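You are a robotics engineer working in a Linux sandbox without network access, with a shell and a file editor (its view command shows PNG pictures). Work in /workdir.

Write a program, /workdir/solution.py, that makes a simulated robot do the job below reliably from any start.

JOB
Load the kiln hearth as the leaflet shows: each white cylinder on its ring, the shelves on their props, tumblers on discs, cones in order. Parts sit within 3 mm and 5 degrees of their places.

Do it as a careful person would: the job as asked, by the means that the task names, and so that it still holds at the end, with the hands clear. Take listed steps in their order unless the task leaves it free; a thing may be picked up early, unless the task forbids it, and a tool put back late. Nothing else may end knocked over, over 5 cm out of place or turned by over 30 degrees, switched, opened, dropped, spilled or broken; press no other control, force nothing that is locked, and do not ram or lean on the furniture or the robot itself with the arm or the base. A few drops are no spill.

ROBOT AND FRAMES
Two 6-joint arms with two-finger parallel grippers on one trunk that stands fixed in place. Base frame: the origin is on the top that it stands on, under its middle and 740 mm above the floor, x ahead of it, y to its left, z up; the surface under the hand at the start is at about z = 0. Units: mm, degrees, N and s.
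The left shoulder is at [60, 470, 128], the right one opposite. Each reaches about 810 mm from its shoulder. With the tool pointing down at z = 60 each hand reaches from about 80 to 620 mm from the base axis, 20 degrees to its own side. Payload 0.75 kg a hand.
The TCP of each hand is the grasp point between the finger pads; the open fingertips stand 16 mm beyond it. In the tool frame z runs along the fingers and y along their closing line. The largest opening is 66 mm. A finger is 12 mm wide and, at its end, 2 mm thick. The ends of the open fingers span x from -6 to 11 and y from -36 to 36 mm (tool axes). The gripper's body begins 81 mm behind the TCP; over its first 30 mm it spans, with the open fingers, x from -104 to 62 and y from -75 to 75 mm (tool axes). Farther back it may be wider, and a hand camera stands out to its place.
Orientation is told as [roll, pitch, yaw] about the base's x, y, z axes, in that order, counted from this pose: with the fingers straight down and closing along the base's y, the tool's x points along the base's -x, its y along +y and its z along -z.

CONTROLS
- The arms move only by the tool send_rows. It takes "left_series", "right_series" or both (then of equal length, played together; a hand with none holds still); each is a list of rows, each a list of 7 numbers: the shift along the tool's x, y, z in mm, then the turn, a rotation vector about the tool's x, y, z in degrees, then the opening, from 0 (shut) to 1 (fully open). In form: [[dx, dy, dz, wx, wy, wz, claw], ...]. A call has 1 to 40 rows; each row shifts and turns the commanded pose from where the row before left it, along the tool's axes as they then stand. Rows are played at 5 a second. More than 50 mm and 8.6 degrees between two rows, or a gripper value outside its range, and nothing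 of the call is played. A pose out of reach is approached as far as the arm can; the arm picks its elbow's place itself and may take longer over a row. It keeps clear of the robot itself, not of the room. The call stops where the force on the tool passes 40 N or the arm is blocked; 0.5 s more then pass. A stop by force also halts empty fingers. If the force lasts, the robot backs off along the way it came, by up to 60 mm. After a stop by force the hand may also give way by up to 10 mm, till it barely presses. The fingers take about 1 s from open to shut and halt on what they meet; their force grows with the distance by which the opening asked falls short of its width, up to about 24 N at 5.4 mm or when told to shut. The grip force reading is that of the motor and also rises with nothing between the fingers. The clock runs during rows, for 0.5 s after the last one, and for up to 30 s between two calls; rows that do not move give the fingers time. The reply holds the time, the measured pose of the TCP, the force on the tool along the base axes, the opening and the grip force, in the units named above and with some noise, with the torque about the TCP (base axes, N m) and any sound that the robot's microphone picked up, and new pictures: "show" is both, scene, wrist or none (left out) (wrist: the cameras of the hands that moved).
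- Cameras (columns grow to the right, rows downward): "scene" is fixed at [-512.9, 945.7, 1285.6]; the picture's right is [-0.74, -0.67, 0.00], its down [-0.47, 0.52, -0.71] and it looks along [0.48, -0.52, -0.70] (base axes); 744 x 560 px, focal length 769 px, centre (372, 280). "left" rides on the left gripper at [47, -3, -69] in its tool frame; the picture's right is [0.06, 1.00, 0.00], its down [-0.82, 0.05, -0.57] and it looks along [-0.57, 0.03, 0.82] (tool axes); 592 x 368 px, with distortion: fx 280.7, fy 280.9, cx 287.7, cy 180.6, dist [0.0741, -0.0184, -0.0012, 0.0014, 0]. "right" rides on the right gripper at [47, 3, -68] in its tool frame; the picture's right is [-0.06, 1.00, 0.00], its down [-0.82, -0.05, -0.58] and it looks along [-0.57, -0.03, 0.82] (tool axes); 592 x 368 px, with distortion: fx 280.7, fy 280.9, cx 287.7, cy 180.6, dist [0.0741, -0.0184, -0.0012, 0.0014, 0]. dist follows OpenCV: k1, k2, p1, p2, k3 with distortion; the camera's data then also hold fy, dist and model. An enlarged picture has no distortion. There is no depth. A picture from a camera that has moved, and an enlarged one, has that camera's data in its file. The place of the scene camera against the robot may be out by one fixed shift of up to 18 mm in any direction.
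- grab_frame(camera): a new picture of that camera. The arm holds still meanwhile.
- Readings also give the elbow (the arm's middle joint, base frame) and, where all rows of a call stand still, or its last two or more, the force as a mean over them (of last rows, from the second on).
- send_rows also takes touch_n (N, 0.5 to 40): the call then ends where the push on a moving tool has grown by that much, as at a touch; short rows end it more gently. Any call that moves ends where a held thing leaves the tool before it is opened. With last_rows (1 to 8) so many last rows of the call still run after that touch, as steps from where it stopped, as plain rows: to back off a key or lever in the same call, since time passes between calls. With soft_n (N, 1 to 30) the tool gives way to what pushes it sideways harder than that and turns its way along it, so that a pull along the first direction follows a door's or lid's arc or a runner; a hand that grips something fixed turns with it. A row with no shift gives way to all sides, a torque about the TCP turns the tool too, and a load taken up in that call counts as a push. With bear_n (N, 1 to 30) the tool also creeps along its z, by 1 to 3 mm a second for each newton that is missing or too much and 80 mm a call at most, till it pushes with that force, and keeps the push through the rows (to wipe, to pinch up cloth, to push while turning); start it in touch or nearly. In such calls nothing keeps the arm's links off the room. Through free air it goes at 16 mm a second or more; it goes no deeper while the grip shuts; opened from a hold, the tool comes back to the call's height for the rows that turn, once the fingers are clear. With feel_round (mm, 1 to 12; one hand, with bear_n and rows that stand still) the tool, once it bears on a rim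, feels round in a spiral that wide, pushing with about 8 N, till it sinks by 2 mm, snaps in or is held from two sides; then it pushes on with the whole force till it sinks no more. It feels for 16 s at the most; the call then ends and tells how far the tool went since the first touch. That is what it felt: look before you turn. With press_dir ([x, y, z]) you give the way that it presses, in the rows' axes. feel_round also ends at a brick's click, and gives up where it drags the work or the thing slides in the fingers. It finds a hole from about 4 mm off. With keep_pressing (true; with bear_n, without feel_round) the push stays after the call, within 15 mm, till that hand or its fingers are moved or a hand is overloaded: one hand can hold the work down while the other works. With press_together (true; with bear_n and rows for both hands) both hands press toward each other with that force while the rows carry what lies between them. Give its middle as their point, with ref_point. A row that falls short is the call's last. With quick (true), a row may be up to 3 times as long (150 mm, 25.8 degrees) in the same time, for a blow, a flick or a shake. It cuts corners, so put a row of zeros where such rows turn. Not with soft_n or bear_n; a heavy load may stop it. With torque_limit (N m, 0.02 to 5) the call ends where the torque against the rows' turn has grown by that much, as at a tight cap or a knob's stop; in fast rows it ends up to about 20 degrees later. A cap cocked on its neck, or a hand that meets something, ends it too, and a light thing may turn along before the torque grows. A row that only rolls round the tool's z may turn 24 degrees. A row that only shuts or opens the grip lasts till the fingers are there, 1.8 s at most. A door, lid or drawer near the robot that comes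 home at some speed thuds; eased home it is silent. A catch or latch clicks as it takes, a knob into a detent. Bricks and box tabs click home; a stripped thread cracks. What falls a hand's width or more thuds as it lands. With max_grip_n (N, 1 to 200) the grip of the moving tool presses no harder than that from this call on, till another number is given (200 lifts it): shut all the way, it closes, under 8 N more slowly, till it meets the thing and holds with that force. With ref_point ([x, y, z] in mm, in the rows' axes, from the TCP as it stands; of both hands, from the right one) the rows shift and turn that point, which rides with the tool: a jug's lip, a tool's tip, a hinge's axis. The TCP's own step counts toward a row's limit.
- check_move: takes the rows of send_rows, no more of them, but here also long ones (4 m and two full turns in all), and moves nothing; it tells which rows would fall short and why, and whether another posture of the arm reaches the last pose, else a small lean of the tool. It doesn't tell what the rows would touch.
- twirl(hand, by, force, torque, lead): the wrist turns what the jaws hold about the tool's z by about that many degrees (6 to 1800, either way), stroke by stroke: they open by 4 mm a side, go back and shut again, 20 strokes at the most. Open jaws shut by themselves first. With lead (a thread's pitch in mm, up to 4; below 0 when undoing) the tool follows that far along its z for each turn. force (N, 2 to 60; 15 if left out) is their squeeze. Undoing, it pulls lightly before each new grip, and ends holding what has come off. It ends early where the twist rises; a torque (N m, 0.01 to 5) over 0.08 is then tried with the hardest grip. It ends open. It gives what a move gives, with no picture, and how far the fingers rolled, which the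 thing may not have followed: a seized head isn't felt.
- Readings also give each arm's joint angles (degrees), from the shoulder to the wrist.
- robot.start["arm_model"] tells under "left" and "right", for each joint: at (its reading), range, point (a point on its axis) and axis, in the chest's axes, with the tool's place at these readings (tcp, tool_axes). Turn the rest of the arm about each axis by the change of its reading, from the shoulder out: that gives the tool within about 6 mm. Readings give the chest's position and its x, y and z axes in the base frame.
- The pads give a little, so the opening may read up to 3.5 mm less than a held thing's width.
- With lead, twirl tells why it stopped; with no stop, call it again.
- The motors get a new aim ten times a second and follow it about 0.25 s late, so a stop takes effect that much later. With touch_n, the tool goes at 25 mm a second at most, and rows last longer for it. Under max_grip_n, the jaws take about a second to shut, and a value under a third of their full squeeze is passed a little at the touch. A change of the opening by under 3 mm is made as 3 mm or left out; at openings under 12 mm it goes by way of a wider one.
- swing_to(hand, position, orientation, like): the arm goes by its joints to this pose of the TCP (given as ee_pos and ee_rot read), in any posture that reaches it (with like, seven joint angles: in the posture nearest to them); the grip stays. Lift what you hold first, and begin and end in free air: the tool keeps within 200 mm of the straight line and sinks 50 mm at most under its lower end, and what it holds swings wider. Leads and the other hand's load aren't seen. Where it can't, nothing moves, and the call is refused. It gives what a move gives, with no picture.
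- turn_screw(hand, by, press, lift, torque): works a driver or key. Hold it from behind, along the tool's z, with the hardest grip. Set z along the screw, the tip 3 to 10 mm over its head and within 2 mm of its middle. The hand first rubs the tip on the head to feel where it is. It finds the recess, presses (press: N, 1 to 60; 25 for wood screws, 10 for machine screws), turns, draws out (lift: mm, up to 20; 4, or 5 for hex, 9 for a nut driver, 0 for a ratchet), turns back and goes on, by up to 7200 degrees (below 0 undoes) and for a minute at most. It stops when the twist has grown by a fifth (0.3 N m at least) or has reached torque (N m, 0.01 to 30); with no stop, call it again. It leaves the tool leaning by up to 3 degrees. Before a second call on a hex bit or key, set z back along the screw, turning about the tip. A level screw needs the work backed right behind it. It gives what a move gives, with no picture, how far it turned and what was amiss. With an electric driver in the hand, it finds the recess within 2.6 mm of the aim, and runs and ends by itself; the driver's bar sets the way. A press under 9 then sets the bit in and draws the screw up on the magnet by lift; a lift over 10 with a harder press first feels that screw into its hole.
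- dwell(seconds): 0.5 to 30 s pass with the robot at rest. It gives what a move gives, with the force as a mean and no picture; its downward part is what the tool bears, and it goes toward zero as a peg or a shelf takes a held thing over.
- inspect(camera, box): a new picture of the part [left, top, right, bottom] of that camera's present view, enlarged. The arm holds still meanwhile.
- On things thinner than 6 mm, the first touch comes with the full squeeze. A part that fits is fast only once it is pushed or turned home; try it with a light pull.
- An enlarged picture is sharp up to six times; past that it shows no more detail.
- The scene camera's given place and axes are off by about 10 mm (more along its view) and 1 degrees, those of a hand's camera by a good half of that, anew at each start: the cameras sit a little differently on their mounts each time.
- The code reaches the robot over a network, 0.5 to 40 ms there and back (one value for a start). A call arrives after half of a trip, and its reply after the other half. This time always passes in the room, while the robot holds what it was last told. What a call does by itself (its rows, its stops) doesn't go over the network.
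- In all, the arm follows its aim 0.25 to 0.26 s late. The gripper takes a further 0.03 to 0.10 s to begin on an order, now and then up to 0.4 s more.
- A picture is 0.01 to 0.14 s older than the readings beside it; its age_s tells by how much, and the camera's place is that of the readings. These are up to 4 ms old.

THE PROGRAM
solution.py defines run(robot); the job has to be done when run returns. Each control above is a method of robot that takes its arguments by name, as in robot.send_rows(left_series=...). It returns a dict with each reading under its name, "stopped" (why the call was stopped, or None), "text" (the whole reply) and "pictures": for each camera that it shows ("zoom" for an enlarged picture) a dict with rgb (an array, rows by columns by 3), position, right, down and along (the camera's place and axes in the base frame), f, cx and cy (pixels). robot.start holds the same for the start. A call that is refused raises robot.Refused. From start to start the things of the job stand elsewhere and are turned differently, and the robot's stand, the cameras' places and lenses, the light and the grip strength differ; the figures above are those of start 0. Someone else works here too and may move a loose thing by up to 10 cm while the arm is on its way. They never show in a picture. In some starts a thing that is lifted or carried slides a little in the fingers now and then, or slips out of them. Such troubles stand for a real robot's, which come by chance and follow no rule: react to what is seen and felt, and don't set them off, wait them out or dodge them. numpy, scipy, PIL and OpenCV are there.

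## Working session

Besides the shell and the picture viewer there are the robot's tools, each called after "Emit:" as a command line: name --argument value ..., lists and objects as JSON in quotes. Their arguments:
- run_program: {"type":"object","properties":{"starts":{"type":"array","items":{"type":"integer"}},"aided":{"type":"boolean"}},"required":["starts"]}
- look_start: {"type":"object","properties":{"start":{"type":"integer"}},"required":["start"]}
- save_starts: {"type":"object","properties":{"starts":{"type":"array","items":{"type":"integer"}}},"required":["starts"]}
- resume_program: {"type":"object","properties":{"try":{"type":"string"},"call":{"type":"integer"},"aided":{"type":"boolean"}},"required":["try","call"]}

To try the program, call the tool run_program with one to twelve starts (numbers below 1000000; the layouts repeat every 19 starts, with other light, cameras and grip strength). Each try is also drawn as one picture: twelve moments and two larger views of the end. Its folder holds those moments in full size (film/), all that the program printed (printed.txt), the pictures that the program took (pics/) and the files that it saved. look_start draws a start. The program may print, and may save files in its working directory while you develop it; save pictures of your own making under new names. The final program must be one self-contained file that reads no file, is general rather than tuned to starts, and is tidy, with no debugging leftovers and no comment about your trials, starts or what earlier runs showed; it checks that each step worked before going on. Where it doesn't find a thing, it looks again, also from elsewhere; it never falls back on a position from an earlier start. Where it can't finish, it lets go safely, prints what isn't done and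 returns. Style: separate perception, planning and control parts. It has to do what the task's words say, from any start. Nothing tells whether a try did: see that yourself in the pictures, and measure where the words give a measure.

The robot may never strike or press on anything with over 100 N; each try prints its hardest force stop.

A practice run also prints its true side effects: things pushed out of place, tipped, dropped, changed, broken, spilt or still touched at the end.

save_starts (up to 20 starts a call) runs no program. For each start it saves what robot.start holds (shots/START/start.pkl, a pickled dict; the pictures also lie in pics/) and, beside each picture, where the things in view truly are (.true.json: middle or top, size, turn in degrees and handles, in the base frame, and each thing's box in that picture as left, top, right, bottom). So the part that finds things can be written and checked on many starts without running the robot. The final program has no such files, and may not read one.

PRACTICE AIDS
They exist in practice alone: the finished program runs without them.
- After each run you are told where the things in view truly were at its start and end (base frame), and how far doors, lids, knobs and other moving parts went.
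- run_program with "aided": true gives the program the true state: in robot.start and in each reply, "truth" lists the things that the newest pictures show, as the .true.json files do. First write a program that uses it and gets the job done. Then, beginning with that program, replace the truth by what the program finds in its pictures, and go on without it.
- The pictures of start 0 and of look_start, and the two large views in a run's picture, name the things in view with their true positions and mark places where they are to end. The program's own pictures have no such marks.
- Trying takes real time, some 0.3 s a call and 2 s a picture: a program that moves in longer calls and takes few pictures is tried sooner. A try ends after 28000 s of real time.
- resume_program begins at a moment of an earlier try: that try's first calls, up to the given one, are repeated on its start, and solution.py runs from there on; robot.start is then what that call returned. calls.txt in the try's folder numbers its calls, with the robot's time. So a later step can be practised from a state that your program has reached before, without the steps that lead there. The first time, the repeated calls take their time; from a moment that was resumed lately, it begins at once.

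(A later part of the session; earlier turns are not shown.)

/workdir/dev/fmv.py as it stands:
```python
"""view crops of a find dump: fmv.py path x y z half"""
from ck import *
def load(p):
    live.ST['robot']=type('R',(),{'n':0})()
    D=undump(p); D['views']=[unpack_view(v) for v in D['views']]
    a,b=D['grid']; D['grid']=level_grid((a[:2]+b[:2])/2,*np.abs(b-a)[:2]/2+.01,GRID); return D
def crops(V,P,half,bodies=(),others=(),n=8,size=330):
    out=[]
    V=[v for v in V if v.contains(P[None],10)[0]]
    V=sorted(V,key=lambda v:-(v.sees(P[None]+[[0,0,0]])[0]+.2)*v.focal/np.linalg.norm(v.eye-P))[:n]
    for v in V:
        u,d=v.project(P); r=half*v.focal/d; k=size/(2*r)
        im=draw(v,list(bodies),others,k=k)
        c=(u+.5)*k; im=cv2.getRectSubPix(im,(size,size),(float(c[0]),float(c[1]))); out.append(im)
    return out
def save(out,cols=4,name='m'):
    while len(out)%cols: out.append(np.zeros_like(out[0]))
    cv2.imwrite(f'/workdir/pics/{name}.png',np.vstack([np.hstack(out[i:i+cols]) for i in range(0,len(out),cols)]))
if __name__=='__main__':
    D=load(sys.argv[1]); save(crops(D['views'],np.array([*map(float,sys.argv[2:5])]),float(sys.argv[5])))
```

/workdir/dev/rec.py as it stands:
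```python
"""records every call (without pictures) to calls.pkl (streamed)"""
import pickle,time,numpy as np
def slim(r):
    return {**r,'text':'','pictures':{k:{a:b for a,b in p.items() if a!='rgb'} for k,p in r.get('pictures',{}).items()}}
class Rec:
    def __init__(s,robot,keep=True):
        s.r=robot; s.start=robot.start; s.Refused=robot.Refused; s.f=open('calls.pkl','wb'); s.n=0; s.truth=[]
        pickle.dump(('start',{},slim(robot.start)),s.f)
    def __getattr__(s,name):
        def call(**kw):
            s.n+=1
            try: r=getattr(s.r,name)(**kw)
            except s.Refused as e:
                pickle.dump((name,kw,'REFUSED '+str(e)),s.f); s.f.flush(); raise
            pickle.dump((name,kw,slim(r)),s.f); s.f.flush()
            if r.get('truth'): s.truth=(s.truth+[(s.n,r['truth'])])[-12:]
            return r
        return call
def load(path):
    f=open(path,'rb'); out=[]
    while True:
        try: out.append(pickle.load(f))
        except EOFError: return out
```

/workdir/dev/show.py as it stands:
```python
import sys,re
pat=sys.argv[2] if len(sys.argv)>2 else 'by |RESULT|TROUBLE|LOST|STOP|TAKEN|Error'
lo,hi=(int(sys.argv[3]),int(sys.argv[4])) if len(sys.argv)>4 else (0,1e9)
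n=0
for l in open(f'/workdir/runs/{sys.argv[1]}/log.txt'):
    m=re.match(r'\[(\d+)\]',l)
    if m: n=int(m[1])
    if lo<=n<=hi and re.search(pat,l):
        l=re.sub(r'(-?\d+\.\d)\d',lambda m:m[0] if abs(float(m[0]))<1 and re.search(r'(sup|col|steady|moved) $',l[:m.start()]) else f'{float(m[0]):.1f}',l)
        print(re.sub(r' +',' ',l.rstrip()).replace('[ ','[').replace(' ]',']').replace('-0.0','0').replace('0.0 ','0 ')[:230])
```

```bash
cd /workdir; N=3000 python dev/sum.py 063_start403 063_start385 065_start418; cat src/e3_transfers.py
```

```text
063_start385 |131 ncyli R10 c18 relay . |160 ncyli R40=0.5/0.0 |202 wcyli R20=0.6/0.0 |241 mcyli R20=0.6/0.0 |287 rrprop L30=0.5/0.2 |328 frprop L20=0.8/0.2 |368 rlprop L20=0.6/0.1 |409 flprop L10 c17 relay . |433 flprop L40=0.6/0.1 |484 rshel L15=1.3/0.0 |525 fshel L5=0.8/0.2 |575 ldisc R40=1.4/0.0 |615 rdisc R20=0.8/0.0 |659 gtumb R40=1.9/0.0 |698 btumb R20 .=1.2/0.0 |755 plaq R41s-7 c29 relay . |782 plaq R20=1.4/0.0 |823 tile R10=0.7/0.2 |887 ycone R30=0.2/0.3 |933 pcone R30=0.1/0.2 |978 pcone R30 c25 relay <998 purple cone was pushed aside> |1014 pcone R30 c24 relay <1033 purple cone was pushed aside> |1052 pcone R19 c44 relay . |1077 pcone R43 c24 relay . |1101 pcone R20=0.2/0.1 <1168 FAULT green tumbler 0.74> <1168 FAULT plaque 0.75> |1168 gtumb L20=0.8/0.0 <1231 FAULT plaque 1.61> |1231 plaq L10 =1.6/0.1 <1267 END 18 t=1656 cpu=298 mem=274> 

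063_start403 |133 ncyli R10=1.1/0.0 |165 wcyli R10=0.5/0.0 |208 mcyli R0 <214 medium cylinder is not where it should be> |230 mcyli R20=0.6/0.0 |270 rrprop R20=0.7/0.0 |313 frprop L40=0.6/0.0 |357 rlprop L20=0.5/0.1 |401 flprop L20=0.8/0.1 |450 rshel L45=0.4/0.2 |497 fshel L25=1.2/0.0 |556 ldisc R20=1.0/0.0 |594 rdisc R10=0.6/0.0 |631 gtumb R20 .=1.2/0.0 |686 btumb R10=0.9/0.0 |725 plaq R14=1.8/0.1 |760 tile R10=1.5/0.3 <834 FAULT front right prop 2.69> |834 frprop[tile] R0 relay . |865 frprop[plaq] L20 relay . |896 frprop[shel] R0 relay . |926 frprop R0=1.3/0.1 |965 fshel R0=0.5/0.2 |1004 plaq L20=1.0/0.1 |1049 tile R0=0.8/0.1 |1102 ycone R30 <1111 right arm stopped: a row fell short> |1112 ycone R30=0.2/0.8 |1156 pcone R20=0.2/0.2 |1204 pcone R0=0.2/0.4 <1274 FAULT plaque 1.03> |1274 plaq R20 =1.1/0.1 <1311 END 18 t=1559 cpu=243 mem=277> 

065_start418 |133 ncyli R30=1.0/0.0 |170 wcyli R30=0.6/0.0 |209 mcyli R20=1.1/0.0 |248 rrprop L30=0.9/0.1 |287 frprop L20=0.3/0.2 |330 rlprop L40=0.5/0.4 |373 flprop L0 c17 relay . |401 flprop L40=1.1/0.1 |451 rshel L15=0.8/0.1 |489 fshel L5 <502 left arm stopped: held thing left tool> |530 fshel L10=0.7/0.0 |583 ldisc R40=1.3/0.0 |624 rdisc R20=1.1/0.0 |665 gtumb R50=1.3/0.0 |708 btumb R30 <714 blue tumbler is not where it should be> |734 btumb R30=1.2/0.0 |774 plaq R30=2.6/0.2 |816 plaq L10=1.7/0.1 |856 tile R20=1.3/0.8 |910 ycone R40=0.6/2.4 |956 pcone R40=0.1/0.2 |1002 pcone R40=0.7/3.0 <1070 FAULT plaque 0.95> |1070 plaq L10 =2.6/0.2 |1093 plaq L10 =2.4/0.1 <1131 END 18 t=1485 cpu=243 mem=277> 



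# ======================================================================================================
# Planning: the transfers that take a part to its place
# ======================================================================================================

@dataclass
class Transfer:
    """One hand takes a part with one grasp and sets it down at a goal; the cost includes what must follow."""
    thing: Part
    arm: object
    grasp: Grasps
    tool: np.ndarray
    skew: float
    goal: np.ndarray
    final: bool
    cost: float


def way_out(tool):
    """The direction nearest to up in which open fingers slide off a part."""
    return unit(Z - tool[:3, 1] * tool[2, 1])


def lookout(model, tool, opening, obstacles):
    """A pose back from a grasp, from which the hand's camera sees the part and the way down to it is free."""
    hover = shifted(tool, HOVER * way_out(tool))
    for distance, share in itertools.product((110, 80, 140, 55), (0, 0.35, 0.7, 1)):
        pose = shifted(tool, distance * unit((1 - share) * way_out(tool) - share * tool[:3, 2]))
        _, row, depth = transform(inverse(pose @ model.mount), transform(tool, 20 * Z))
        joints = model.joints(straight_line(pose, hover, 15.0))
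        if abs(row) < 0.5 * depth and joint_room(joints).min() > 1:
            gaps = arm_clearance(model, joints, opening, obstacles, limit=16)
            if gaps.min() >= gaps[-1] - 1:
                return pose
    return hover


def relay_poses(kind, relief, world, near, downs):
    """Poses in which a part can be set down on free spots."""
    poses = []
    for down in downs:
        rest = kind.resting(down, 0, 0, 0, 0)
        radius = np.linalg.norm(transform(rest, kind.shape.corners)[:, :2], axis=1).max()
        spots = relief.free_spots(world, radius, near, 16 if len(downs) == 1 else 8)
        poses += [kind.resting(down, *spot, yaw) for spot in spots for yaw in kind.yaws(down, 30)]
    return np.array(poses).reshape(-1, 4, 4)


def overhanging_poses(kind, relief, world):
    """Poses in which a cone lies on a board with its thin half over the edge."""
    lying = kind.resting(kind.rests[1], 0, 0, BOARD_TOP, 0)
    outwards = turn(Z * -np.degrees(np.arctan2(lying[1, 2], lying[0, 2])))
    poses, corners = [], at_height(rectangle(*BOARD_SIZE), 0)
    for board, (start, end) in itertools.product(world.boards, zip(corners, np.roll(corners, -1, 0))):
        axes = np.column_stack([cross(unit(end - start), Z), unit(end - start), Z])
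        poses += [board.pose @ make_pose(axes @ outwards, spot) @ lying for spot in along(start, end, 28.0)]
    poses = np.array(poses)
    return poses[(relief.room(shifted(poses, 5 * Z), kind.shape.solids[0].surface) > 11)
                 & world.on_table(poses[:, :3, 3])]


def laid_down(thing):
    """The part as it would lie at the table's level, if it fell over to the nearest of its rests."""
    downs = np.array([(thing.pose @ thing.kind.symmetries)[:, :3, :3] @ down for down in thing.kind.rests])
    down = min(downs.reshape(-1, 3), key=lambda direction: direction[2])
    pose = motion(np.append(np.zeros(3), unit(cross(down, -Z)) * angle_between(down, -Z)), thing.position) @ thing.pose
    return part(thing.kind, shifted(pose, -transform(pose, thing.shape.corners)[:, 2].min() * Z))


def pushing_spots(thing, way):
    """Spots for the fingertips behind a steep side of a part: each with its gap to the part, and a cost."""
    axes = np.array([way, cross(Z, way), Z])
    points = thing.surface @ axes.T
    for side, height, gap in itertools.product((0.5, 0.15, 0.85), (0.25, 0.4, 0.7), (11, 19, 29)):
        _, across, up = points.min(0) + np.ptp(points, axis=0) * [0, side, height]
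        lane = points[np.abs(points[:, 1] - across) < 7]
        back = lane[lane[:, 2] > up + 3, 0].min(initial=np.inf)
        if back < lane[:, 0].min(initial=np.inf) + 0.8 * (up - points[:, 2].min()) + 3:
            yield np.array([back - gap, across, up]) @ axes, gap, 10 * abs(side - 0.5) + 5 * height + gap / 8


def pick_costs(arm, thing, relief):
    """For each grasp on a part: its cost, the tool's pose and its skew, which is tried if nothing else is easy."""
    grasps, options = GRASPS[thing.kind], []
    for skew in SKEWS:
        costs, tools = station_costs(arm.model, thing.kind, thing.pose[None], grasps.skewed(skew), relief, arm.joints)
        options.append((costs[0] + 0.9 * abs(skew), tools[0], np.full(len(grasps.costs), skew)))
        if options[0][0].min() < 15 or thing.kind in (DISC, SHELF):
            break
    columns = [np.array(column) for column in zip(*options)]
    return [column[columns[0].argmin(0), np.arange(len(grasps.costs))] for column in columns]


def plan_placing(arm, thing, width, goals, relief):
    """The best of the goals for a part as it lies in the fingers, turned as suits the hand.

    Also returns from how high the part has to be let go, if the fingertips would touch down before it.
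    """
    grip = inverse(thing.pose) @ arm.tool
    grasp = Grasps(grip[None], np.array([width]), transform(grip, PADS)[None], np.zeros(1))
    for drop in (0.0, 1.5, 3.0, 4.5):
        costs, tools = station_costs(arm.model, thing.kind, shifted(goals, drop * Z), grasp, relief, arm.joints)
        if costs.min(initial=np.inf) < np.inf:
            return shifted(tools[costs.argmin(), 0] @ inverse(grip), -drop * Z), drop
    raise Trouble(f"the {thing.kind.name} can't be set down as it is held")


class Planner:
    """Chooses the next transfer, and shuns those that have failed."""

    def __init__(self, world, arms):
        self.world, self.arms = world, arms
        self.random = np.random.default_rng(0)
        self.failures = []   # transfers, each with how much it counts against its grasp

    def penalties(self, kind):
        """For each arm and grasp, a cost that grows ever faster with the failures of grasps like it."""
        grasps = GRASPS[kind]
        counts = np.zeros((len(self.arms), len(grasps.costs)))
        for failed, weight in self.failures:
            if failed.thing.kind is kind:
                angles = angle_between(grasps.tools[:, :3, 2], failed.grasp.tools[:3, 2])
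                alike = np.exp(-(angles / 15) ** 2) * (np.abs(grasps.widths - failed.grasp.widths) < 1)
                counts += weight * np.outer([1.0 if arm is failed.arm else 0.4 for arm in self.arms], alike)
        return 2 * counts + 3 * counts ** 2

    def transfer(self, thing, target, ignored=()):
        """The first transfer of the best way that brings a part to the target; with none, to any free spot.

        A way is one transfer, or leads over up to three free spots where the part is taken anew.
        """
        kind, grasps, relief = thing.kind, GRASPS[thing.kind], Relief(self.world.bodies(thing, *ignored))
        handling = grasps.costs + self.penalties(kind)
        everything = np.ones(handling.shape, bool)

        def costs_at(poses, wanted):
            costs = np.full((len(poses), *wanted.shape), np.inf)
            for index, arm in enumerate(self.arms):
                costs[:, index, wanted[index]] = station_costs(arm.model, kind, poses, grasps[wanted[index]], relief)[0]
            return costs

        def cheapest(totals, goals, final):
            goal, arm, grasp = np.unravel_index(totals.argmin(), totals.shape)
            return Transfer(thing, self.arms[arm], grasps[grasp], tools[arm, grasp], skews[arm, grasp],
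                            goals[goal], final, totals.min())

        picks, tools, skews = map(np.array, zip(*(pick_costs(arm, thing, relief) for arm in self.arms)))
        picks, ends = picks + handling, [thing.pose] if target is None else [thing.pose, target]
        places = np.full(picks.shape, np.inf) if target is None else costs_at(target[None], everything)[0]
        best = cheapest((picks + places)[None], [target], True)
        least = picks.min() + (0 if target is None else (places + handling).min() + RELAY_COST)
        for downs in (kind.rests[:1], kind.rests):
            if least == np.inf or best.cost < least + (1.5 if len(downs) == 1 else 15):
                break
            relays = relay_poses(kind, relief, self.world, np.array(ends)[:, :3, 3], downs)
            if kind in CONES and len(downs) > 1:
                relays = np.vstack([relays, overhanging_poses(kind, relief, self.world)])
            if len(relays):
                wanted = (picks < picks.min() + 8) | (places < places.min() + 5) if len(downs) == 1 else everything
                stations = costs_at(relays, wanted)
                onward, arrivals = np.zeros(len(relays)), places
                for _ in range(0 if target is None else 3):
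                    onward = (stations + handling + arrivals).min((1, 2)) + RELAY_COST
                    arrivals = np.minimum(places, (stations + onward[:, None, None]).min(0))
                onward += np.linalg.norm(relays[:, None, :3, 3] - np.array(ends)[:, :3, 3], axis=2).sum(1) / 500
                relayed = cheapest(picks + stations + onward[:, None, None], relays, False)
                best = relayed if relayed.cost < best.cost else best
        return best

    def push_outcomes(self, thing, shifts, relief):
        """For rows of ever longer shifts: how hard a part is to lift once it is pushed so far; infinite if it jams."""
        points, flat = thing.surface, laid_down(thing)
        sunk = (relief.widened(-4)[relief.indices(points + shifts[..., None, :])] - points[:, 2]).max(-1)
        levels = relief.height(flat.surface + shifts[..., None, :]).max(-1)
        free = np.maximum.accumulate(sunk, axis=1) < sunk[0, 0] + 5
        free &= self.world.on_table(flat.position + shifts)
        lying, lifts = free & (levels < max(SLAT_TOP, points[:, 2].min()) + 2), np.where(free, 40.0, np.inf)
        poses = shifted(np.tile(flat.pose, (lying.sum(), 1, 1)), shifts[lying] + np.outer(levels[lying], Z))
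        grasps = GRASPS[thing.kind]
        for arm in self.arms:
            costs = station_costs(arm.model, thing.kind, poses, grasps, relief)[0] + grasps.costs
            lifts[lying] = np.minimum(lifts[lying], costs.min(1))
        return lifts + np.maximum(shoulder_distance(flat.position + shifts) - 560, 0) / 10

    def push(self, thing):
        """The push with the fingertips that takes a part to where it is easiest to lift.

        Its outcome is hard to foresee, so the choice among pushes that seem alike is left to chance.
        """
        ways, lengths = at_height(polygon(1, 16), 0), np.arange(-20, 220, 10)
        relief, with_thing = Relief(self.world.bodies(thing)), Relief(self.world.bodies())
        outcomes = self.push_outcomes(thing, ways[:, None] * np.maximum(lengths, 0)[:, None], relief)
        outcomes += np.where(lengths < 25, np.inf, lengths / 25) + self.random.uniform(0, 6, (len(ways), 1))
        fan = [make_pose(turn(Z * yaw)) @ tool for tool, *_ in grasp_fan(np.zeros(3), Y, 0, depth=0.0, step=15)
               if tool[2, 2] < -0.6 for yaw in range(0, 360, 20)]
        options = [(row, shifted(tool, spot), gap, cost) for row, way in enumerate(ways) if outcomes[row].min() < np.inf
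                   for spot, gap, cost in pushing_spots(thing, way) for tool in fan]
        plans, tried = [], np.array([failed.tool[:3, 3] for failed, _ in self.failures]).reshape(-1, 3)
        for arm in self.arms if options else ():
            rows, tools, gaps, costs = map(np.array, zip(*options))
            costs = costs + hand_costs(arm.model, tools, 2 * FINGER_GAP, with_thing)
            costs += 8 * (np.linalg.norm(tools[:, None, :3, 3] - tried, axis=2) < 12).sum(1)
            best = np.argsort(costs + outcomes[rows].min(1))[:1500]
            shifts = np.maximum(lengths + gaps[best, None] - 6, 0)[..., None] * ways[rows[best], None]
            on_way = shifted(tools[best].repeat(len(lengths), axis=0), shifts.reshape(-1, 3))
            on_way = hand_costs(arm.model, on_way, 2 * FINGER_GAP, relief).reshape(len(best), -1)
            totals = costs[best, None] + np.maximum.accumulate(on_way, axis=1) + outcomes[rows[best]]
            row, length = np.unravel_index(totals.argmin(), totals.shape)
            tool, goal = tools[best[row]], shifted(thing.pose, shifts[row, length])
            fingertips = Grasps(inverse(thing.pose) @ tool, 0.0, np.zeros(3), 0.0)
            plans.append(Transfer(thing, arm, fingertips, tool, 0, goal, False, totals.min()))
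        return min((plan for plan in plans if plan.cost < np.inf), key=lambda plan: plan.cost, default=None)

    def with_clearing(self, transfer, target, kept=()):
        """The transfer, or one that takes a neighbour out of its way if that is worth it."""
        thing = transfer.thing
        spots = np.array([thing.position] if target is None else [thing.position, target[:3, 3]])
        gaps = {other: other.distance(spots).min() - thing.shape.bounds[1]
                for other in self.world.loose if other is not thing and other not in kept}
        near = sorted((other for other in gaps if gaps[other] < 70), key=gaps.get)
        if transfer.cost < 12 or not near or self.transfer(thing, target, near).cost + 9 >= transfer.cost:
            return transfer
        costs = {other: self.transfer(thing, target, [other]).cost for other in near[:4]}
        for other in sorted(costs, key=costs.get):
            clearing = self.transfer(other, None)
            if not kept:
                clearing = self.with_clearing(clearing, None, [thing])
            if clearing.cost < np.inf and (transfer.cost == np.inf or clearing.cost + costs[other] < transfer.cost):
                return clearing
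        return transfer

    def topmost(self, thing, spare_riders=True):
        """The part itself or, if others lie over it, the one of them that has to go first."""
        lifted = [part(thing.kind, shifted(thing.pose, height * Z)) for height in (8, 25, 50)]
        spared = self.world.riders(thing) if spare_riders else []
        over = [other for other in self.world.parts if other.position[2] > thing.position[2] + 2
                and other not in spared and any(overlap(body, other, 2.5) for body in lifted)]
        return self.topmost(max(over, key=lambda other: other.position[2]), False) if over else thing

    def options(self, slot):
        """Parts, each with the pose that it has to be taken to (None: out of the way), to get on with a slot."""
        place, loose = part(slot.kind, self.world.target(slot)), self.world.loose
        lifted = part(slot.kind, shifted(place.pose, 2 * Z))
        there = [thing for thing in loose if overlap(lifted, thing, -3.0)]
        if self.topmost(place) not in [place, *there]:
            return [(self.topmost(place), None)]
        strangers = [thing for thing in there if thing.kind is not slot.kind or len(there) > 1]
        things = self.world.strays or strangers or there or [thing for thing in loose if thing.kind is slot.kind]
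        if not things:   # the part may be hidden under one that does not lie flat
            things = [thing for thing in loose if misplacement(thing, laid_down(thing).pose)[1] > 8]
        return [(top, place.pose if top is thing and top.kind is slot.kind and there in ([], [top]) else None)
                for thing in things for top in [self.topmost(thing)]]

    def next_transfer(self, slot):
        """The transfer that brings a slot nearer to being loaded; None if there is none."""
        plans = [(self.transfer(thing, target), target) for thing, target in self.options(slot)]
        for transfer, target in sorted(plans, key=lambda plan: plan[0].cost + 10 * (plan[1] is None)):
            transfer = self.with_clearing(transfer, target)
            if transfer.cost < np.inf:
                return transfer
        return next(filter(None, map(self.unloading, self.world.strays)), None)

    def removal(self, thing):
        """The transfer that takes a part, or what lies over it, to a free spot; None if there is none."""
        transfer = self.with_clearing(self.transfer(self.topmost(thing, False), None), None)
        return transfer if transfer.cost < np.inf else None

    def unloading(self, thing):
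        """The transfer that takes off the loaded part nearest to one that the load shuts in; None if there is none."""
        gaps = {other: other.distance(thing.corners).min() for other in self.world.loaded.values()}
        return self.removal(min(gaps, key=gaps.get)) if min(gaps.values(), default=np.inf) < 70 else None

    def next_push(self, slot):
        """A push that frees one of the parts for a slot; None if there is none."""
        return next(filter(None, (self.push(thing) for thing, _ in self.options(slot))), None)
```

```bash
cd /workdir; python dev/show.py 063_start403 '.' 795 1000 | cut -c1-200 | head -90
```

```text
[796] settled after 4 [0.4 0.4 0.8 0 -0.1 -0.1]
[797] lowered [0.4 0.4 3.6] [-0.1 -1.2 0 -0.2 0 -0.1] [-3.8 -3.9 -3.]
[800] settled after 2 [-0.1 -0.1 0.4 0 0 -0.1]
[801] lowered [-0.1 -0.1 3.2] [0.5 -0.8 -0.5 -0.1 0.3 -0.1] [0.8 2.1 -0.2]
[804] drift [1.3 0.2 -1.3 -0.4 0.1 0.0] sup 0.67 ev 98 scene [-0.4 0.6 0.9] 0.8/770
[804] held steady 0.60/49 moved 0.77/63 [0.3 0 0.9 -0.1 -0.2 0.2] TAKEN
[804] afar [0.6 0.3 0.5 -0.2 0.1 0.0] 0.7/70
[804] at goal [0.1 0.1 0.3 -0.2 0.1 -0.4]
[809] drift [-0.7 -1.8 -1.1 0.5 -0.2 -0.1] sup 0.66 ev 278 scene [-0.1 0.5 0.6] 0.8/839
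[809] sight [-0.3 0.7 -0.4 0 0 -0.3] sup 0.70 ev 157
[809] RESULT tile 1.5 mm 0.3 deg
[822] check narrow cylinder 1.0 sup 0.74/21
[822] check wide cylinder 0.1 sup 0.65/75
[822] check medium cylinder 1.6 sup 0.73/33
[822] check rear right prop 0.3 sup 0.83/35
[822] check front right prop 2.7 sup 0.66/83
[822] check rear left prop 0.2 sup 0.86/90
[822] check front left prop 0.3 sup 0.84/18
[822] check rear shelf 0.2 sup 0.73/376
[822] check front shelf 0.5 sup 0.75/394
[822] check left disc 0.2 sup 0.86/121
[822] check right disc 0.4 sup 0.84/119
[822] check green tumbler 0.2 sup 0.80/218
[822] check blue tumbler 0.3 sup 0.78/153
[822] check plaque 0.6 sup 0.86/443
[822] check tile 0.6 sup 0.71/278
[834] check front right prop 0.2 sup 0.69/59
[834] FAULT front right prop 2.7
[834] CHECKPOINT t=958 cpu=189 mem=277
[834] front right prop: tile at [305.7 -130.4 161.] by right tilt 0 skew 0 cost 1.6 final False to [420. -310. 44.]
[836] sight [-0.2 0.1 -0.1 0 0 -0.1] sup 0.74 ev 84
[838] near prop 0.0/0 [0. 0. 0.] 0.7/68 [-0.8 -5.6 0.6]
[840] sight [-0.1 -0.1 0 0 0.1 0.1] sup 0.76 ev 89
[842] settled after 2 [-0.7 0.1 0.1 -0.1 -0.2 0.3]
[844] sight [-0.1 0 1.1 0 0.1 0.2] sup 0.75 ev 80
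[846] settled after 2 [-0.3 0.1 0.6 0 0 -0.1]
[847] at grasp [0.3 0.4 1.0 0.1 -0.2 -0.1]
[848] gap 6.7 of 7.0 [0.3 0.5 0.9 0.2 -0.1 -0.1]
[849] closed [0.1 0.1 0 -0.1 -0.1 -0.2] sup 0.68 ev 67
[851] held steady 0.75/75 moved 0.76/75 [-0.1 0 0.3 0.1 0 -0.1]
[853] held steady 0.69/69 moved 0.79/78 [0.7 0. 0.5 0.1 -1. -0.1]
[855] near purple cone 0.0/0 [0. 0. -0.] 0.9/89 [0 -0.3 0.1]
[856] held steady 0.68/68 moved 0.80/79 [0.6 0 0.6 0 -0.9 -0.1]
[858] held steady 0.73/73 moved 0.85/84 [0.7 0 0.4 0.1 -1.1 -0.1]
[860] settled after 1 [0.1 -1. 0.3 0.1 0.1 0.2]
[861] lowered [0 -1.0 3.1] [-0.5 -0.6 0.6 -0.1 -0.1 0.1] [2.2 0.7 2.9]
[862] held steady 0.73/73 moved 0.83/83 [0.7 0 0.4 0.1 -1.1 -0.1]
[862] at goal [-0.1 -0.5 1.1 -0.1 -0.2 0.1]
[865] sight [-0.1 -0.5 -0.2 0.2 -0.1 0.2] sup 0.82 ev 86
[865] CHECKPOINT t=996 cpu=191 mem=277
[865] front right prop: plaque at [323.2 -28. 133.] by left tilt 20 skew 0 cost 3.3 final False to [280. 160. 16.]
[868] sight [0.1 0 -0.1 0 0 -0.2] sup 0.82 ev 186
[870] near prop 0.0/0 [0. 0. 0.] 0.7/68 [-0.8 -5.5 0.6]
[872] sight [-0.1 0.1 0 0 0 0.1] sup 0.88 ev 178
[875] settled after 3 [-0.2 -1.3 4.3 -0.5 -0.3 -0.1]
[877] sight [0.2 0 0.1 0 0. 0.1] sup 0.89 ev 168
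[878] settled after 1 [0 -0.3 -0.8 0.1 0.1 0.0]
[879] at grasp [0 0.3 0.2 -0.1 -0. 0.2]
[880] gap 29.4 of 29.7 [0 0.1 0.2 -0.1 -0.1 0.2]
[881] closed [0.2 0.1 0.1 0 0.1 0] sup 0.87 ev 154
[883] held steady 0.87/154 moved 0.87/154 [0 0 -0.1 0.1 0.1 -0.]
[885] held steady 0.87/154 moved 0.89/156 [-0.1 0 0 -0.1 -0.1 0]
[886] held steady 0.87/155 moved 0.89/157 [-0.1 -0. 0 -0.1 -0.1 0]
[888] held steady 0.87/154 moved 0.88/155 [-0.1 0 0.1 -0.2 -0.2 0.0]
[891] settled after 2 [-0.8 -0.1 0.2 -0.1 0.1 0.1]
[892] lowered [-0.8 -0.1 3.1] [-0.2 -0.2 0.8 0 0.1 0.2] [-1.3 1.2 -2.2]
[893] held steady 0.85/151 moved 0.87/152 [0 0 0.1 -0.2 -0.3 0.0]
[893] at goal [-0.5 -0.2 0.7 0 0.1 0.1]
[896] sight [-0.4 -0.2 -0.5 0 -0. -0.1] sup 0.90 ev 197
[896] CHECKPOINT t=1034 cpu=193 mem=277
[896] front right prop: shelf at [317.7 -68.0 121.] by right tilt 0 skew 0 cost 7.2 final False to [380. -620. 5.]
[899] sight [-1.3 -2.3 6.2 -1.4 -0.2 0] sup 0.89 ev 102
[901] near prop 0.0/0 [0. 0. 0.] 0.7/72 [-0.8 -5.6 0.6]
[903] sight [0.1 -0.4 -3.0 -0.1 0 0.0] sup 0.92 ev 108
[905] settled after 2 [0 -1.1 0.9 -0.2 -0.1 -0.1]
[907] sight [0.7 1.3 -1.9 -0.1 -0. -0.1] sup 0.91 ev 107
[909] settled after 2 [0.5 0.1 -1.2 -0.2 0.1 0]
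[910] at grasp [0.2 -0. -0.7 -0.2 -0.1 0.1]
[911] gap 57.6 of 58.0 [0.1 -0.2 -0.3 -0.2 -0.1 0.1]
[912] closed [0 0.2 0 0.1 0.2 0] sup 0.92 ev 107
[914] held steady 0.90/105 moved 0.92/106 [-0.2 -0.1 0.1 -0.1 0 0]
[916] held steady 0.89/103 moved 0.91/106 [0.6 0.1 0.1 0 -0.1 -0.1]
[917] held steady 0.90/105 moved 0.92/107 [0.6 0.1 0.1 0 -0.2 -0.1]
[919] held steady 0.95/110 moved 0.95/110 [0.6 0 0 0 -0.1 -0.1]
[921] settled after 1 [0.5 0.6 -1.0 0.2 0.1 -0.3]
[922] lowered [0.5 0.7 1.8] [0.3 0.6 0.9 0 -0.1 -0.2] [-0.8 1.1 -5.1]
[923] held steady 0.88/102 moved 0.96/111 [0.6 0 0 -0.2 0.1 -0.1]
[923] at goal [0.6 0.6 0.8 0 -0.1 -0.2]
[926] sight [0.1 -0.1 1.9 0 0 -0.1] sup 0.97 ev 113
[926] CHECKPOINT t=1075 cpu=195 mem=277
```

```bash
cd /workdir; cat src/d3_tracking.py
```

```text
# ======================================================================================================
# Perception: what is known of the table, and keeping it up to date
# ======================================================================================================

UNSURVEYED = Body(solids_shape(block((-100, -900, 0), (900, 900, 110)), block((500, -350, 0), (900, 350, 330)),
                               block((660, -900, 0), (900, 900, 1200)), block((-600, -900, 0), (900, -582, 1200))),
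                  np.eye(4))
SHELF_SLIDES = (2.5, -2.5, 5, -5, 7.5, -7.5, 10, -10)


def nearest_symmetry(kind, pose, other):
    """Of the poses that look the same as the first, the one that is turned least from the other."""
    poses = pose @ kind.symmetries
    best = poses[np.einsum("kij,ij->k", poses[:, :3, :3], other[:3, :3]).argmax()]
    return best if kind.turns else best @ flat_pose(0, 0, 0, yaw_of(inverse(best) @ other))


def seated(thing, slight=2.2):
    """A resting part's pose, rid of the slight tilt and the slight gap to a level that only measuring gave it."""
    pose, axis = thing.pose, thing.pose[:3, 2] * np.sign(thing.pose[2, 2])
    if angle_between(axis, Z) < (6.0 if thing.kind is SHELF else slight):
        pose = motion(np.append(np.zeros(3), unit(cross(axis, Z)) * angle_between(axis, Z)), thing.position) @ pose
    gap = min(LEVELS[thing.kind] - transform(pose, thing.shape.corners)[:, 2].min(), key=abs)
    return shifted(pose, gap * Z) if abs(gap) < 4.6 else pose


def misplacement(thing, target):
    """How far a part is from a pose: in mm and in degrees."""
    twist = twist_between(nearest_symmetry(thing.kind, target, thing.pose), thing.pose)
    return np.linalg.norm(twist[:3]), np.linalg.norm(twist[3:])


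class World:
    """The fixtures, the parts whose places are known, and which of those are loaded."""

    def __init__(self):
        self.hearth = self.table = None
        self.boards, self.fixtures, self.clutter = [], [UNSURVEYED], []
        self.parts, self.loaded, self.forgotten = [], {}, []
        self.trimmings = Counter()

    def bodies(self, *without):
        things = [*STAND, *self.fixtures, *self.clutter, *self.boards, self.hearth, *self.parts]
        return [body for body in things if body is not None and body not in without]

    @property
    def load(self):
        """The hearth, and the loaded parts whose bases are loaded too."""
        return [self.hearth, *(thing for slot, thing in self.loaded.items() if self.loaded.keys() >= {*slot.bases})]

    @property
    def footing(self):
        """The hearth, and the loaded parts that stand right on it."""
        return [self.hearth, *(thing for slot, thing in self.loaded.items() if not slot.bases)]

    @property
    def loose(self):
        return [thing for thing in self.parts if thing not in self.loaded.values()]

    @property
    def unsure(self):
        return [thing for thing in self.loose if not thing.sure]

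    @property
    def strays(self):
        """The loose parts that have fallen on the hearth's plate, where a growing load would shut them in."""
        return [thing for thing in self.loose
                if Body(FIREBOX, self.hearth.pose).distance(thing.position[None])[0] < 0
                and min(self.error(slot, thing) for slot in PLAN if slot.kind is thing.kind) > 5]

    @property
    def supports(self):
        return [*self.boards, *(body for body in self.load if body.shape in (HEARTH, SHELF.shape))]

    @property
    def missing(self):
        counts = {kind: count - sum(thing.kind is kind for thing in self.parts) for kind, count in COUNTS.items()}
        return {kind: count for kind, count in counts.items() if count}

    @property
    def hints(self):
        """The missing parts, as they were last seen."""
        return [thing for thing in self.forgotten[-8:] if thing.kind in self.missing]

    def on_table(self, points):
        """Which points lie over the table, well within its edges."""
        return np.all(np.abs(transform(inverse(self.table.pose), points)[..., :2]) < TABLE_SIZE / 2 - 25, axis=-1)

    def riders(self, thing):
        """The loaded parts that stay in a part while it is set right."""
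        return [other for other in self.loaded.values() if thing.kind is PLAQUE and other.kind in CONES]

    def places(self, slot):
        """A slot's pose on the hearth, and on the part that it rests on as that truly lies; a socket has only that."""
        on_hearth = self.hearth.pose @ slot.pose
        if len(slot.bases) != 1 or slot.bases[0] not in self.loaded:
            return on_hearth, on_hearth
        base = slot.bases[0]
        on_base = nearest_symmetry(base.kind, self.loaded[base].pose, on_hearth) @ inverse(base.pose) @ slot.pose
        return on_base if slot.depth else on_hearth, on_base

    def target(self, slot):
        return blend(*self.places(slot), 0.5)

    def error(self, slot, thing):
        """The largest share of the tolerance by which a part, or a socket in it, is off a place of the slot."""
        errors = [misplacement(thing, place) / TOLERANCE for place in self.places(slot)]
        if slot.kind in CONES and angle_between(thing.pose[:3, 2], Z) < 0.1:
            return np.max(errors) / 2.5   # upright on its socket's floor, it has less play than the cameras can tell
        if slot.kind is PLAQUE:
            sockets = np.outer(SOCKETS, Y)
            offsets = transform(thing.pose, sockets) - transform(self.hearth.pose @ slot.pose, sockets)
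            errors += [[(np.linalg.norm(offsets, axis=1).max() + SOCKET_PLAY) / TOLERANCE[0], 0]]
        return np.max(errors)

    def trim_clutter(self, kind):
        """Take in the generous outlines of clutter near the loose parts of a kind; returns whether there was any."""
        near = [body for body in self.clutter if self.trimmings[body] < 3
                and any(body.distance(thing.corners).min() < 90 for thing in self.loose if thing.kind is kind)]
        for body in near:
            solid = body.shape.solids[0]
            shares = np.maximum(1 - 10 / np.ptp(solid.corners, axis=0), 0.3)
            body.shape = solids_shape(Solid(solid.centre + shares * (solid.corners - solid.centre)))
        self.trimmings.update(near)
        return bool(near)

    def add(self, thing):
        """Note a part, which may have been taken for clutter so far."""
        self.parts.append(thing)
        self.clutter = [body for body in self.clutter if thing.distance(body.shape.solids[0].centre[None])[0] > 10]

    def count_loaded(self, slot, thing):
        self.loaded[slot] = thing
        if slot.kind in CONES:
            thing.pose = nearest_symmetry(thing.kind, self.target(slot), thing.pose)

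    def unload(self, thing):
        self.loaded = {slot: other for slot, other in self.loaded.items() if other is not thing}

    def forget(self, thing):
        self.unload(thing)
        self.parts.remove(thing)
        self.forgotten.append(thing)


def tool_spread(tool, spread):
    """The covariance of a twist whose standard deviations are given along a tool's axes."""
    axes = np.kron(np.eye(2), tool[:3, :3])
    return axes @ np.diag(np.square(spread)) @ axes.T


def fit_held(views, thing, tool, first_grip, others):
    """Fit a part in the fingers: as it lay before, unless it has clearly slid, swung or rolled between them."""
    pivot = transform(tool, PADS)

    def fit_from(twist, spread, reach):
        start = motion(twist, pivot)
        fit = register(views, [Body(thing.shape, start @ thing.pose)], pivot, tool_spread(tool, spread), reach, others)
        fit.shift = fit.shift @ start
        return fit

    def slide_of(fit):
        return np.linalg.norm(transform(fit.shift, pivot) - pivot)

    loose, slides = (3, 0.7, 3, 1.5, 6, 3), [np.zeros(3), 8 * Z, 16 * Z, 8 * X, -8 * X]
    steady = fit_from(np.zeros(6), (0.03,) * 6, 0.0)
    fits = [fit_from(np.zeros(6), loose, reach) for reach in (1.5, 4.0)]
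    fits.append(fit_from(twist_between(np.eye(4), tool @ inverse(thing.pose @ first_grip), pivot), loose, 1.5))
    if thing.kind in CONES:
        fits += [fit_from(np.append(np.zeros(3), roll * thing.pose[:3, 2]), (2, 2, 2, 6, 6, 6), 3.0)
                 for roll in (0, 30, -30)]
    for swings in ((0,), (12, -12), (25, -25), (45, -45), (70, -70)):
        if max(fit.support for fit in [steady, *fits]) < 0.55:
            fits += [fit_from(np.append(tool[:3, :3] @ slide, tool[:3, 1] * swing), loose, 6.0)
                     for slide in slides for swing in swings]
    moved = max(fits, key=lambda fit: fit.evidence * fit.support ** 2 / (100 + slide_of(fit)))
    clearly = (moved.merit > steady.merit + 3 + 0.12 * steady.expected + 0.3 * slide_of(moved)
               and moved.support > steady.support + 0.08)
    log(f"   held steady {steady.support:.2f}/{steady.evidence:.0f} moved {moved.support:.2f}/{moved.evidence:.0f}", twist_between(np.eye(4), inverse(tool) @ moved.shift @ tool, 9 * Z), "TAKEN" if clearly else "")  # dev
    return moved if clearly else steady


def fit_from_afar(views, thing, pivot, spread, others):
    """Refine a held part's pose. The hand's camera sees no end of a shelf, so that may be well off lengthwise."""
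    best = register(views, [thing], pivot, spread, 2.5, others, play=0.3)
    for slide in SHELF_SLIDES if thing.kind is SHELF else ():
        start = make_pose(position=slide * thing.pose[:3, 1])
        fit = register(views, [Body(thing.shape, start @ thing.pose)], pivot, spread, 2.5, others, play=0.3)
        fit.shift = fit.shift @ start
        if fit.merit > best.merit + 2 + abs(slide) and fit.support > best.support + 0.1:
            best = fit
    return best


def doubt(fit, spread):
    """The covariance that a fit leaves of a prior one, with a floor for the errors of the models."""
    return np.linalg.inv(fit.information + np.linalg.inv(spread)) + np.diag(np.repeat([0.25, 0.1], 3) ** 2)


def line_up(views, bodies, pivot, spread, reach, others):
    """Correct the pose of a camera by its views of bodies whose places are known."""
    fit = register(views, bodies, pivot, spread, reach, others)
    if fit.support < 0.45:
        fit.shift, fit.information = np.eye(4), np.zeros((6, 6))
    for view in views:
        view.move(inverse(fit.shift) @ view.pose)
    return fit


def fit_resting(views, thing, others, reach):
    """Fit a part at rest: as it is thought to lie, unless it fits as well upright, or clearly better otherwise."""
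    def fit_from(pose, reach, sink, lean):
        spread = (5, 5, sink, lean, lean, 8)
        fit = register(views, [Body(thing.shape, pose)], thing.position, spread, reach, others, play=0.25)
        fit.shift = fit.shift @ pose @ inverse(thing.pose)
        return fit

    tilt = angle_between(thing.pose[:3, 2] * np.sign(thing.pose[2, 2]), Z)
    lean = 0.15 if tilt < 0.5 else 1.0
    best = fit_from(thing.pose, 1.5, 1.0, lean)
    trials = [(thing.pose, 4.0, 1.0, lean, 0.02), (thing.pose, reach, 1.0, lean, 0.05),
              (thing.pose, reach, 3.0, 6.0, 0.14)]
    if 0.5 < tilt < 15:
        trials.append((seated(thing, 15), reach, 1.0, 0.15, -0.02))
    trials += [(twin.pose, 3.0, 1.0, 1.0, 0.05) for twin in twins(thing, others)]
    if thing.kind is SHELF:   # the upper edge of its end is easily taken for the lower one, or for a prop's
        margin = 0.02 + 6 / (best.expected + 1)
        trials += [(shifted(thing.pose, slide * thing.pose[:3, 1]), 1.5, 1.0, lean, margin) for slide in SHELF_SLIDES]
    for *start, margin in trials:
        fit = fit_from(*start)
        if fit.merit > best.merit + margin * best.expected and fit.support > best.support + margin - 0.025:
            best = fit
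    return best


def still_there(views, thing, others):
    """Whether the views leave it likely that a part is at its place; the first view, if clear, refines the place."""
    fits = [register([view], [thing], thing.position, (4, 4, 1.5, 1, 1, 4), 7.0, others, play=0.5) for view in views]
    log(f"     near {thing.kind.name}", *[f"{f.support:.2f}/{f.expected:.0f} {twist_between(thing.pose, f.shift @ thing.pose)[:3]}" for f in fits])  # dev
    if fits[0].support > 0.66 and fits[0].evidence > 50:
        thing.pose = seated(part(thing.kind, fits[0].shift @ thing.pose))
    telling = [fit for fit in fits if fit.expected > 30]
    return not telling or max(fit.support for fit in telling) > 0.35


def measure_loaded(views, world, slot):
    """Measure a loaded part anew, if the views show enough of it; returns its error, infinite if it is gone."""
    thing = world.loaded[slot]
    others = world.bodies(thing)
    views, pose = showing(views, thing, others), thing.pose
    fit = fit_resting(views, thing, others, 6.0)
    if fit.support < 0.7:
        placed = part(thing.kind, nearest_symmetry(thing.kind, world.target(slot), pose))
        second = fit_resting(views, placed, others, 6.0)
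        if second.merit > fit.merit + 0.03 * fit.expected:
            fit, pose = second, placed.pose
    log(f"  check {slot.name} {world.error(slot, part(thing.kind, seated(part(thing.kind, fit.shift @ pose)))):.2f} sup {fit.support:.2f}/{fit.expected:.0f}")  # dev
    if fit.expected > 65:
        if fit.support < 0.43:
            return np.inf
        thing.pose = seated(part(thing.kind, fit.shift @ pose))
    return world.error(slot, thing)
```

```bash
cd /workdir; cat dev/snapm.py; ls -t dev/*.py | head -12; ls runs/063_start403/snap | tail -20; cat dev/live.py
```

```text
import sys,cv2,numpy as np
run=sys.argv[1]; names=sys.argv[2:]
ims=[]
for n in names:
    im=cv2.imread(f'/workdir/runs/{run}/snap/{n}.jpg')
    h,w=im.shape[:2]; s=min(480/w,400/h); im=cv2.resize(im,None,fx=s,fy=s)
    c=np.zeros((400,480,3),np.uint8); c[:im.shape[0],:im.shape[1]]=im
    cv2.putText(c,n,(4,16),0,0.55,(0,255,255),1); ims.append(c)
while len(ims)%3: ims.append(np.zeros((400,480,3),np.uint8))
cv2.imwrite('/workdir/pics/m.png',np.vstack([np.hstack(ims[i:i+3]) for i in range(0,len(ims),3)]))
dev/v7.py
dev/ends.py
dev/v6.py
dev/v5.py
dev/regc.py
dev/reg2.py
dev/mk.py
dev/cov.py
dev/v4.py
dev/y8.py
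dev/y7.py
dev/y6.py
1290_drift.pkl
1290_drift0.jpg
1290_drift1.jpg
1290_held.pkl
1290_held0.jpg
1298_drift.pkl
1298_drift0.jpg
1298_drift1.jpg
1298_sight.pkl
1298_sight0.jpg
1298_sight1.jpg
1311_review.pkl
1311_review0.jpg
1311_review1.jpg
1311_review2.jpg
1311_review3.jpg
1311_review4.jpg
1311_review5.jpg
1311_review6.jpg
1311_review7.jpg
"""dev hooks for live runs: log, snap, checkpoint, resume"""
import lib,os,io,traceback,resource
from lib import *
from rec import Rec
G=vars(lib); ST={'n':0,'robot':None,'base':0,'t':0}
OUT=open('log.txt','a')
def now():
    return ST['base']+ST['robot'].n
def log(*a):
    print(f"[{now()}]",*a,file=OUT,flush=True)
os.makedirs('snap',exist_ok=True)
def snap(name,views,bodies,others=()):
    for i,v in enumerate(views):
        cv2.imwrite(f'snap/{now():04d}_{name}{i}.jpg',draw(v,bodies,others),[1,80])
    nm={id(v):k for k,v in statics().items()}
    pk=lambda B:[(nm.get(id(b.shape)) or [s.corners for s in b.shape.solids],b.pose) for b in B]
    pickle.dump(dict(views=[{**pack0(v),'rgb':cv2.imencode('.jpg',v.rgb,[1,96,cv2.IMWRITE_JPEG_SAMPLING_FACTOR,cv2.IMWRITE_JPEG_SAMPLING_FACTOR_444])[1]} for v in views],bodies=pk(bodies),others=pk(others)),open(f'snap/{now():04d}_{name}.pkl','wb'))
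def pack0(v): return dict(f=v.focal,cx=v.centre[0]+.5,cy=v.centre[1]+.5,pose=v.pose,blk=[([s.corners for s in b.shape.solids],b.pose) for b in v.blockers])
def statics():
    d={}
    for k,v in G.items():
        if isinstance(v,(Shape,Kind,Body)): d[k]=v
    for i,s in enumerate(PLAN): d[f'slot{i}']=s
    for k in KINDS: d['shape '+k.name]=k.shape
    for k,v in BOARDS.items(): d[f'board{k}']=v
    d['robot']=ST['robot']
    return d
def dump(o,path):
    ids={id(v):k for k,v in statics().items()}
    class P(pickle.Pickler):
        def persistent_id(s,x): return ids.get(id(x))
    with open(path,'wb') as f: P(f).dump(o)
def undump(path):
    d=statics()
    class U(pickle.Unpickler):
        def persistent_load(s,k): return d[k]
    return U(open(path,'rb')).load()
def checkpoint(job):
    if now()>ST.get('cap',2100) or len(job.planner.failures)-ST.get('fails0',0)>ST.get('fails',12): raise RuntimeError('dev cap')
    if len(job.world.loaded)>=ST.get('until',99): raise RuntimeError('dev done')
    os.makedirs('ck',exist_ok=True); dump(job,f'ck/{now()}.pkl'); a=job.cell.arms
    log(f"CHECKPOINT t={max(x.reply['time_s'] for x in a):.0f} cpu={time.process_time():.0f} mem={resource.getrusage(0).ru_maxrss//1000}")
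def probe(h,goal,label):
    if not ST.get('probe'): return
    m=h.arm.model; t0=h.arm.tool; V=h.look_over_load(goal); t=part(h.thing.kind,h.thing.pose); top=transform(goal,Z*t.shape.corners[:,2].max())
    out=[]
    for lean in (0.05,3):
        f=register(V[:1],[t],top,(3,3,3,lean,lean,2),2.5,h.others); out+=[twist_between(nearest_symmetry(t.kind,goal,t.pose),f.shift@t.pose,top),f'{f.support:.2f}']
    log('   PROBE',label,'top',*out,'tool',twist_between(goal@h.grip,t0)[:3],h.arm.force); snap(label,V,[Body(t.shape,f.shift@t.pose)],h.others); h.arm.model=m
TR=open('trace.pkl','ab')
def trace(arm,trail,ways,free):
    pickle.dump(dict(n=now(),side=arm.side,start=trail[0],goal=trail[-1],rows=len(trail)-3,way=ways[-1],sag=arm.sag,band=arm.band,end=arm.joints,free=free,hold=arm.holding,t=arm.reply['time_s']),TR); TR.flush()
G.update(trace=trace,probe=probe,log=log,snap=snap,checkpoint=checkpoint)
def begin(robot):
    r=Rec(robot,ST.get("keep",False)); ST['robot']=r
    if robot.start['time_s']>1:
        resume=[l.strip() for l in open('/workdir/resume.txt') if l.split('/')[-3].split('_')[1]==os.getcwd().split('/')[-1].split('_')[1]][-1]; log('RESUME',resume)
        ST['base']=int(os.path.basename(resume)[:-4]); job=undump(resume)
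        vars(job).setdefault('uncovered',False); vars(job.planner).setdefault('random',np.random.default_rng(0)); vars(job.world).setdefault('trimmings',Counter())
        if abs(max(a.reply['time_s'] for a in job.cell.arms)-robot.start['time_s'])>8:
            for a in job.cell.arms: a.note(robot.start); a.anchor(); a.asked_opening=WIDEST
        ST['loaded0']=len(job.world.loaded); ST['fails0']=len(job.planner.failures)
        return job
    return Job(r)

# ---- dumps of the finder's inputs, and forced drops (practice only)
def pack_view(v):
    return {**pack0(v),'neutral':v.neutral,'rgb':cv2.imencode('.jpg',v.rgb,[1,96,cv2.IMWRITE_JPEG_SAMPLING_FACTOR,cv2.IMWRITE_JPEG_SAMPLING_FACTOR_444])[1]}
def unpack_view(d):
    v=unpack(d); v.neutral=d['neutral']; return v
def truth_now():
    return vars(ST['robot']).get('truth')
def dump_search(name,views,world,**more):
    d=ST.get('fmdir','fm'); os.makedirs(d,exist_ok=True)
    dump(dict(views=[pack_view(v) for v in views],world=world,truth=truth_now(),**more),f'{d}/{ST["robot"].n+ST["base"]}_{name}.pkl')
G['dump_search']=dump_search
def force_drops(p,seed,first=0):
    rng=np.random.default_rng(seed); send=Arm.send; raise_part=Handler.raise_part; D={'left':None,'n':{}}
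    def raising(h):
        k=h.slot.name; D['left']=None
        if rng.random()<p and D['n'].get(k,0)<1 and PLAN.index(h.slot)>=first:
            D['left']=rng.uniform(40,200) if rng.random()<0.7 else rng.uniform(200,400); D['h']=h
        return raise_part(h)
    def sending(arm,rows):
        if D['left'] is not None and arm.holding and D['h'].arm is arm and D['h'].grip is not None:
            s=np.cumsum([np.linalg.norm(r[:3]) for r in rows])
            if s[-1]>D['left'] and max(np.linalg.norm(r[:3]) for r in rows)>6:
                k=int(np.searchsorted(s,D['left']))+1; D['left']=None; h=D['h']; D['n'][h.slot.name]=1
                send(arm,rows[:k]); arm.asked_opening=min(WIDEST,arm.opening+12); send(arm,[[0.]*6]*5)
                arm.anchor(); log('FORCED DROP',h.thing.kind.name,arm.tool[:3,3])
                arm.asked_opening=0; send(arm,[[0.]*6]*3)
                raise Trouble('forced drop')
            D['left']-=s[-1]
        return send(arm,rows)
    Handler.raise_part=raising; Arm.send=sending
```

```bash
cd /workdir; cat dev/v6.py; echo ------; cat dev/v5.py; echo -----; cat dev/v7.py
```

```text
from fmv import *
import pickle
live.ST['robot']=type('R',(),{'n':0})()
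job=undump('/workdir/runs/063_start403/ck/760.pkl'); w=job.world
D=pickle.load(open('/workdir/runs/063_start403/snap/0822_review.pkl','rb'))
V=[unpack(v) for v in D['views']]
slot=[s for s in PLAN if s.name=='front right prop'][0]; th=w.loaded[slot]; others=w.bodies(th)
print(th.position)
Vs=showing(V,th,others)
for reach,sink,lean in ((1.5,1,.15),(4,1,.15),(6,1,.15),(6,3,6)):
    f=register(Vs,[th],th.position,(5,5,sink,lean,lean,8),reach,others,play=.25)
    print(reach,lean,twist_between(np.eye(4),f.shift,th.position),f'{f.support:.2f} {f.expected:.0f} {f.merit:.1f}')
for t in twins(th,others): print('twin',t.position)
f=fit_resting(Vs,th,others,6.0); print(twist_between(np.eye(4),f.shift,th.position),f'{f.support:.2f} {f.expected:.0f} {f.merit:.1f}')
------
from fmv import *
import pickle
D=pickle.load(open('/workdir/runs/063_start403/snap/0822_review.pkl','rb'))
V=[unpack(v) for v in D['views']]
P=np.array([300.5,-158.4,78.5])
a=part(PROP,flat_pose(299.8,-151.4,78.5,-11)); b=part(PROP,flat_pose(300.2,-158.3,78.5,-11))
save(crops(V,P,60,[],[],n=4,size=400)+crops(V,P,60,[a],[],n=4,size=400)+crops(V,P,60,[b],[],n=4,size=400))
-----
import re,glob,sys,numpy as np
num=lambda s:np.array(re.findall(r'-?\d+\.?\d*(?:e-?\d+)?',s),float)
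for d in sorted(glob.glob('/workdir/runs/06[35]*')):
    L=open(d+'/log.txt').read().split('\n'); out=[]; S=None; first=True
    for i,l in enumerate(L):
        if 'RESULT plaque' in l: out.append('R'+l.split()[3]); 
        if 'check plaque' in l: out.append('c'+l.split()[3])
        if re.search(r'\] (yellow|pink|purple) cone: .*final True',l): S=np.zeros(3)
        if re.search(r'\]    plaque \[',l) and S is not None: v=num(l.split('plaque')[1]); S+=v[[0,1,5]]
        if re.search('RESULT (yellow|pink|purple)',l): out.append('('+' '.join(f'{x:.1f}' for x in S)+')')
        if re.search(r'\] plaque: plaque at .*133\. *\] by',l):
            v=num(l.split('at')[1]); p=v[:2]; t=num(l.split(' to ')[1])[:2]; s=sum(num(x.split('sight')[1])[:2] for x in L[i+1:i+8] if 'sight' in x)
            out.append(f'off{(p-t).round(1)} close{(p+s-t).round(1)}')
    print(d[-4:],*out)
```

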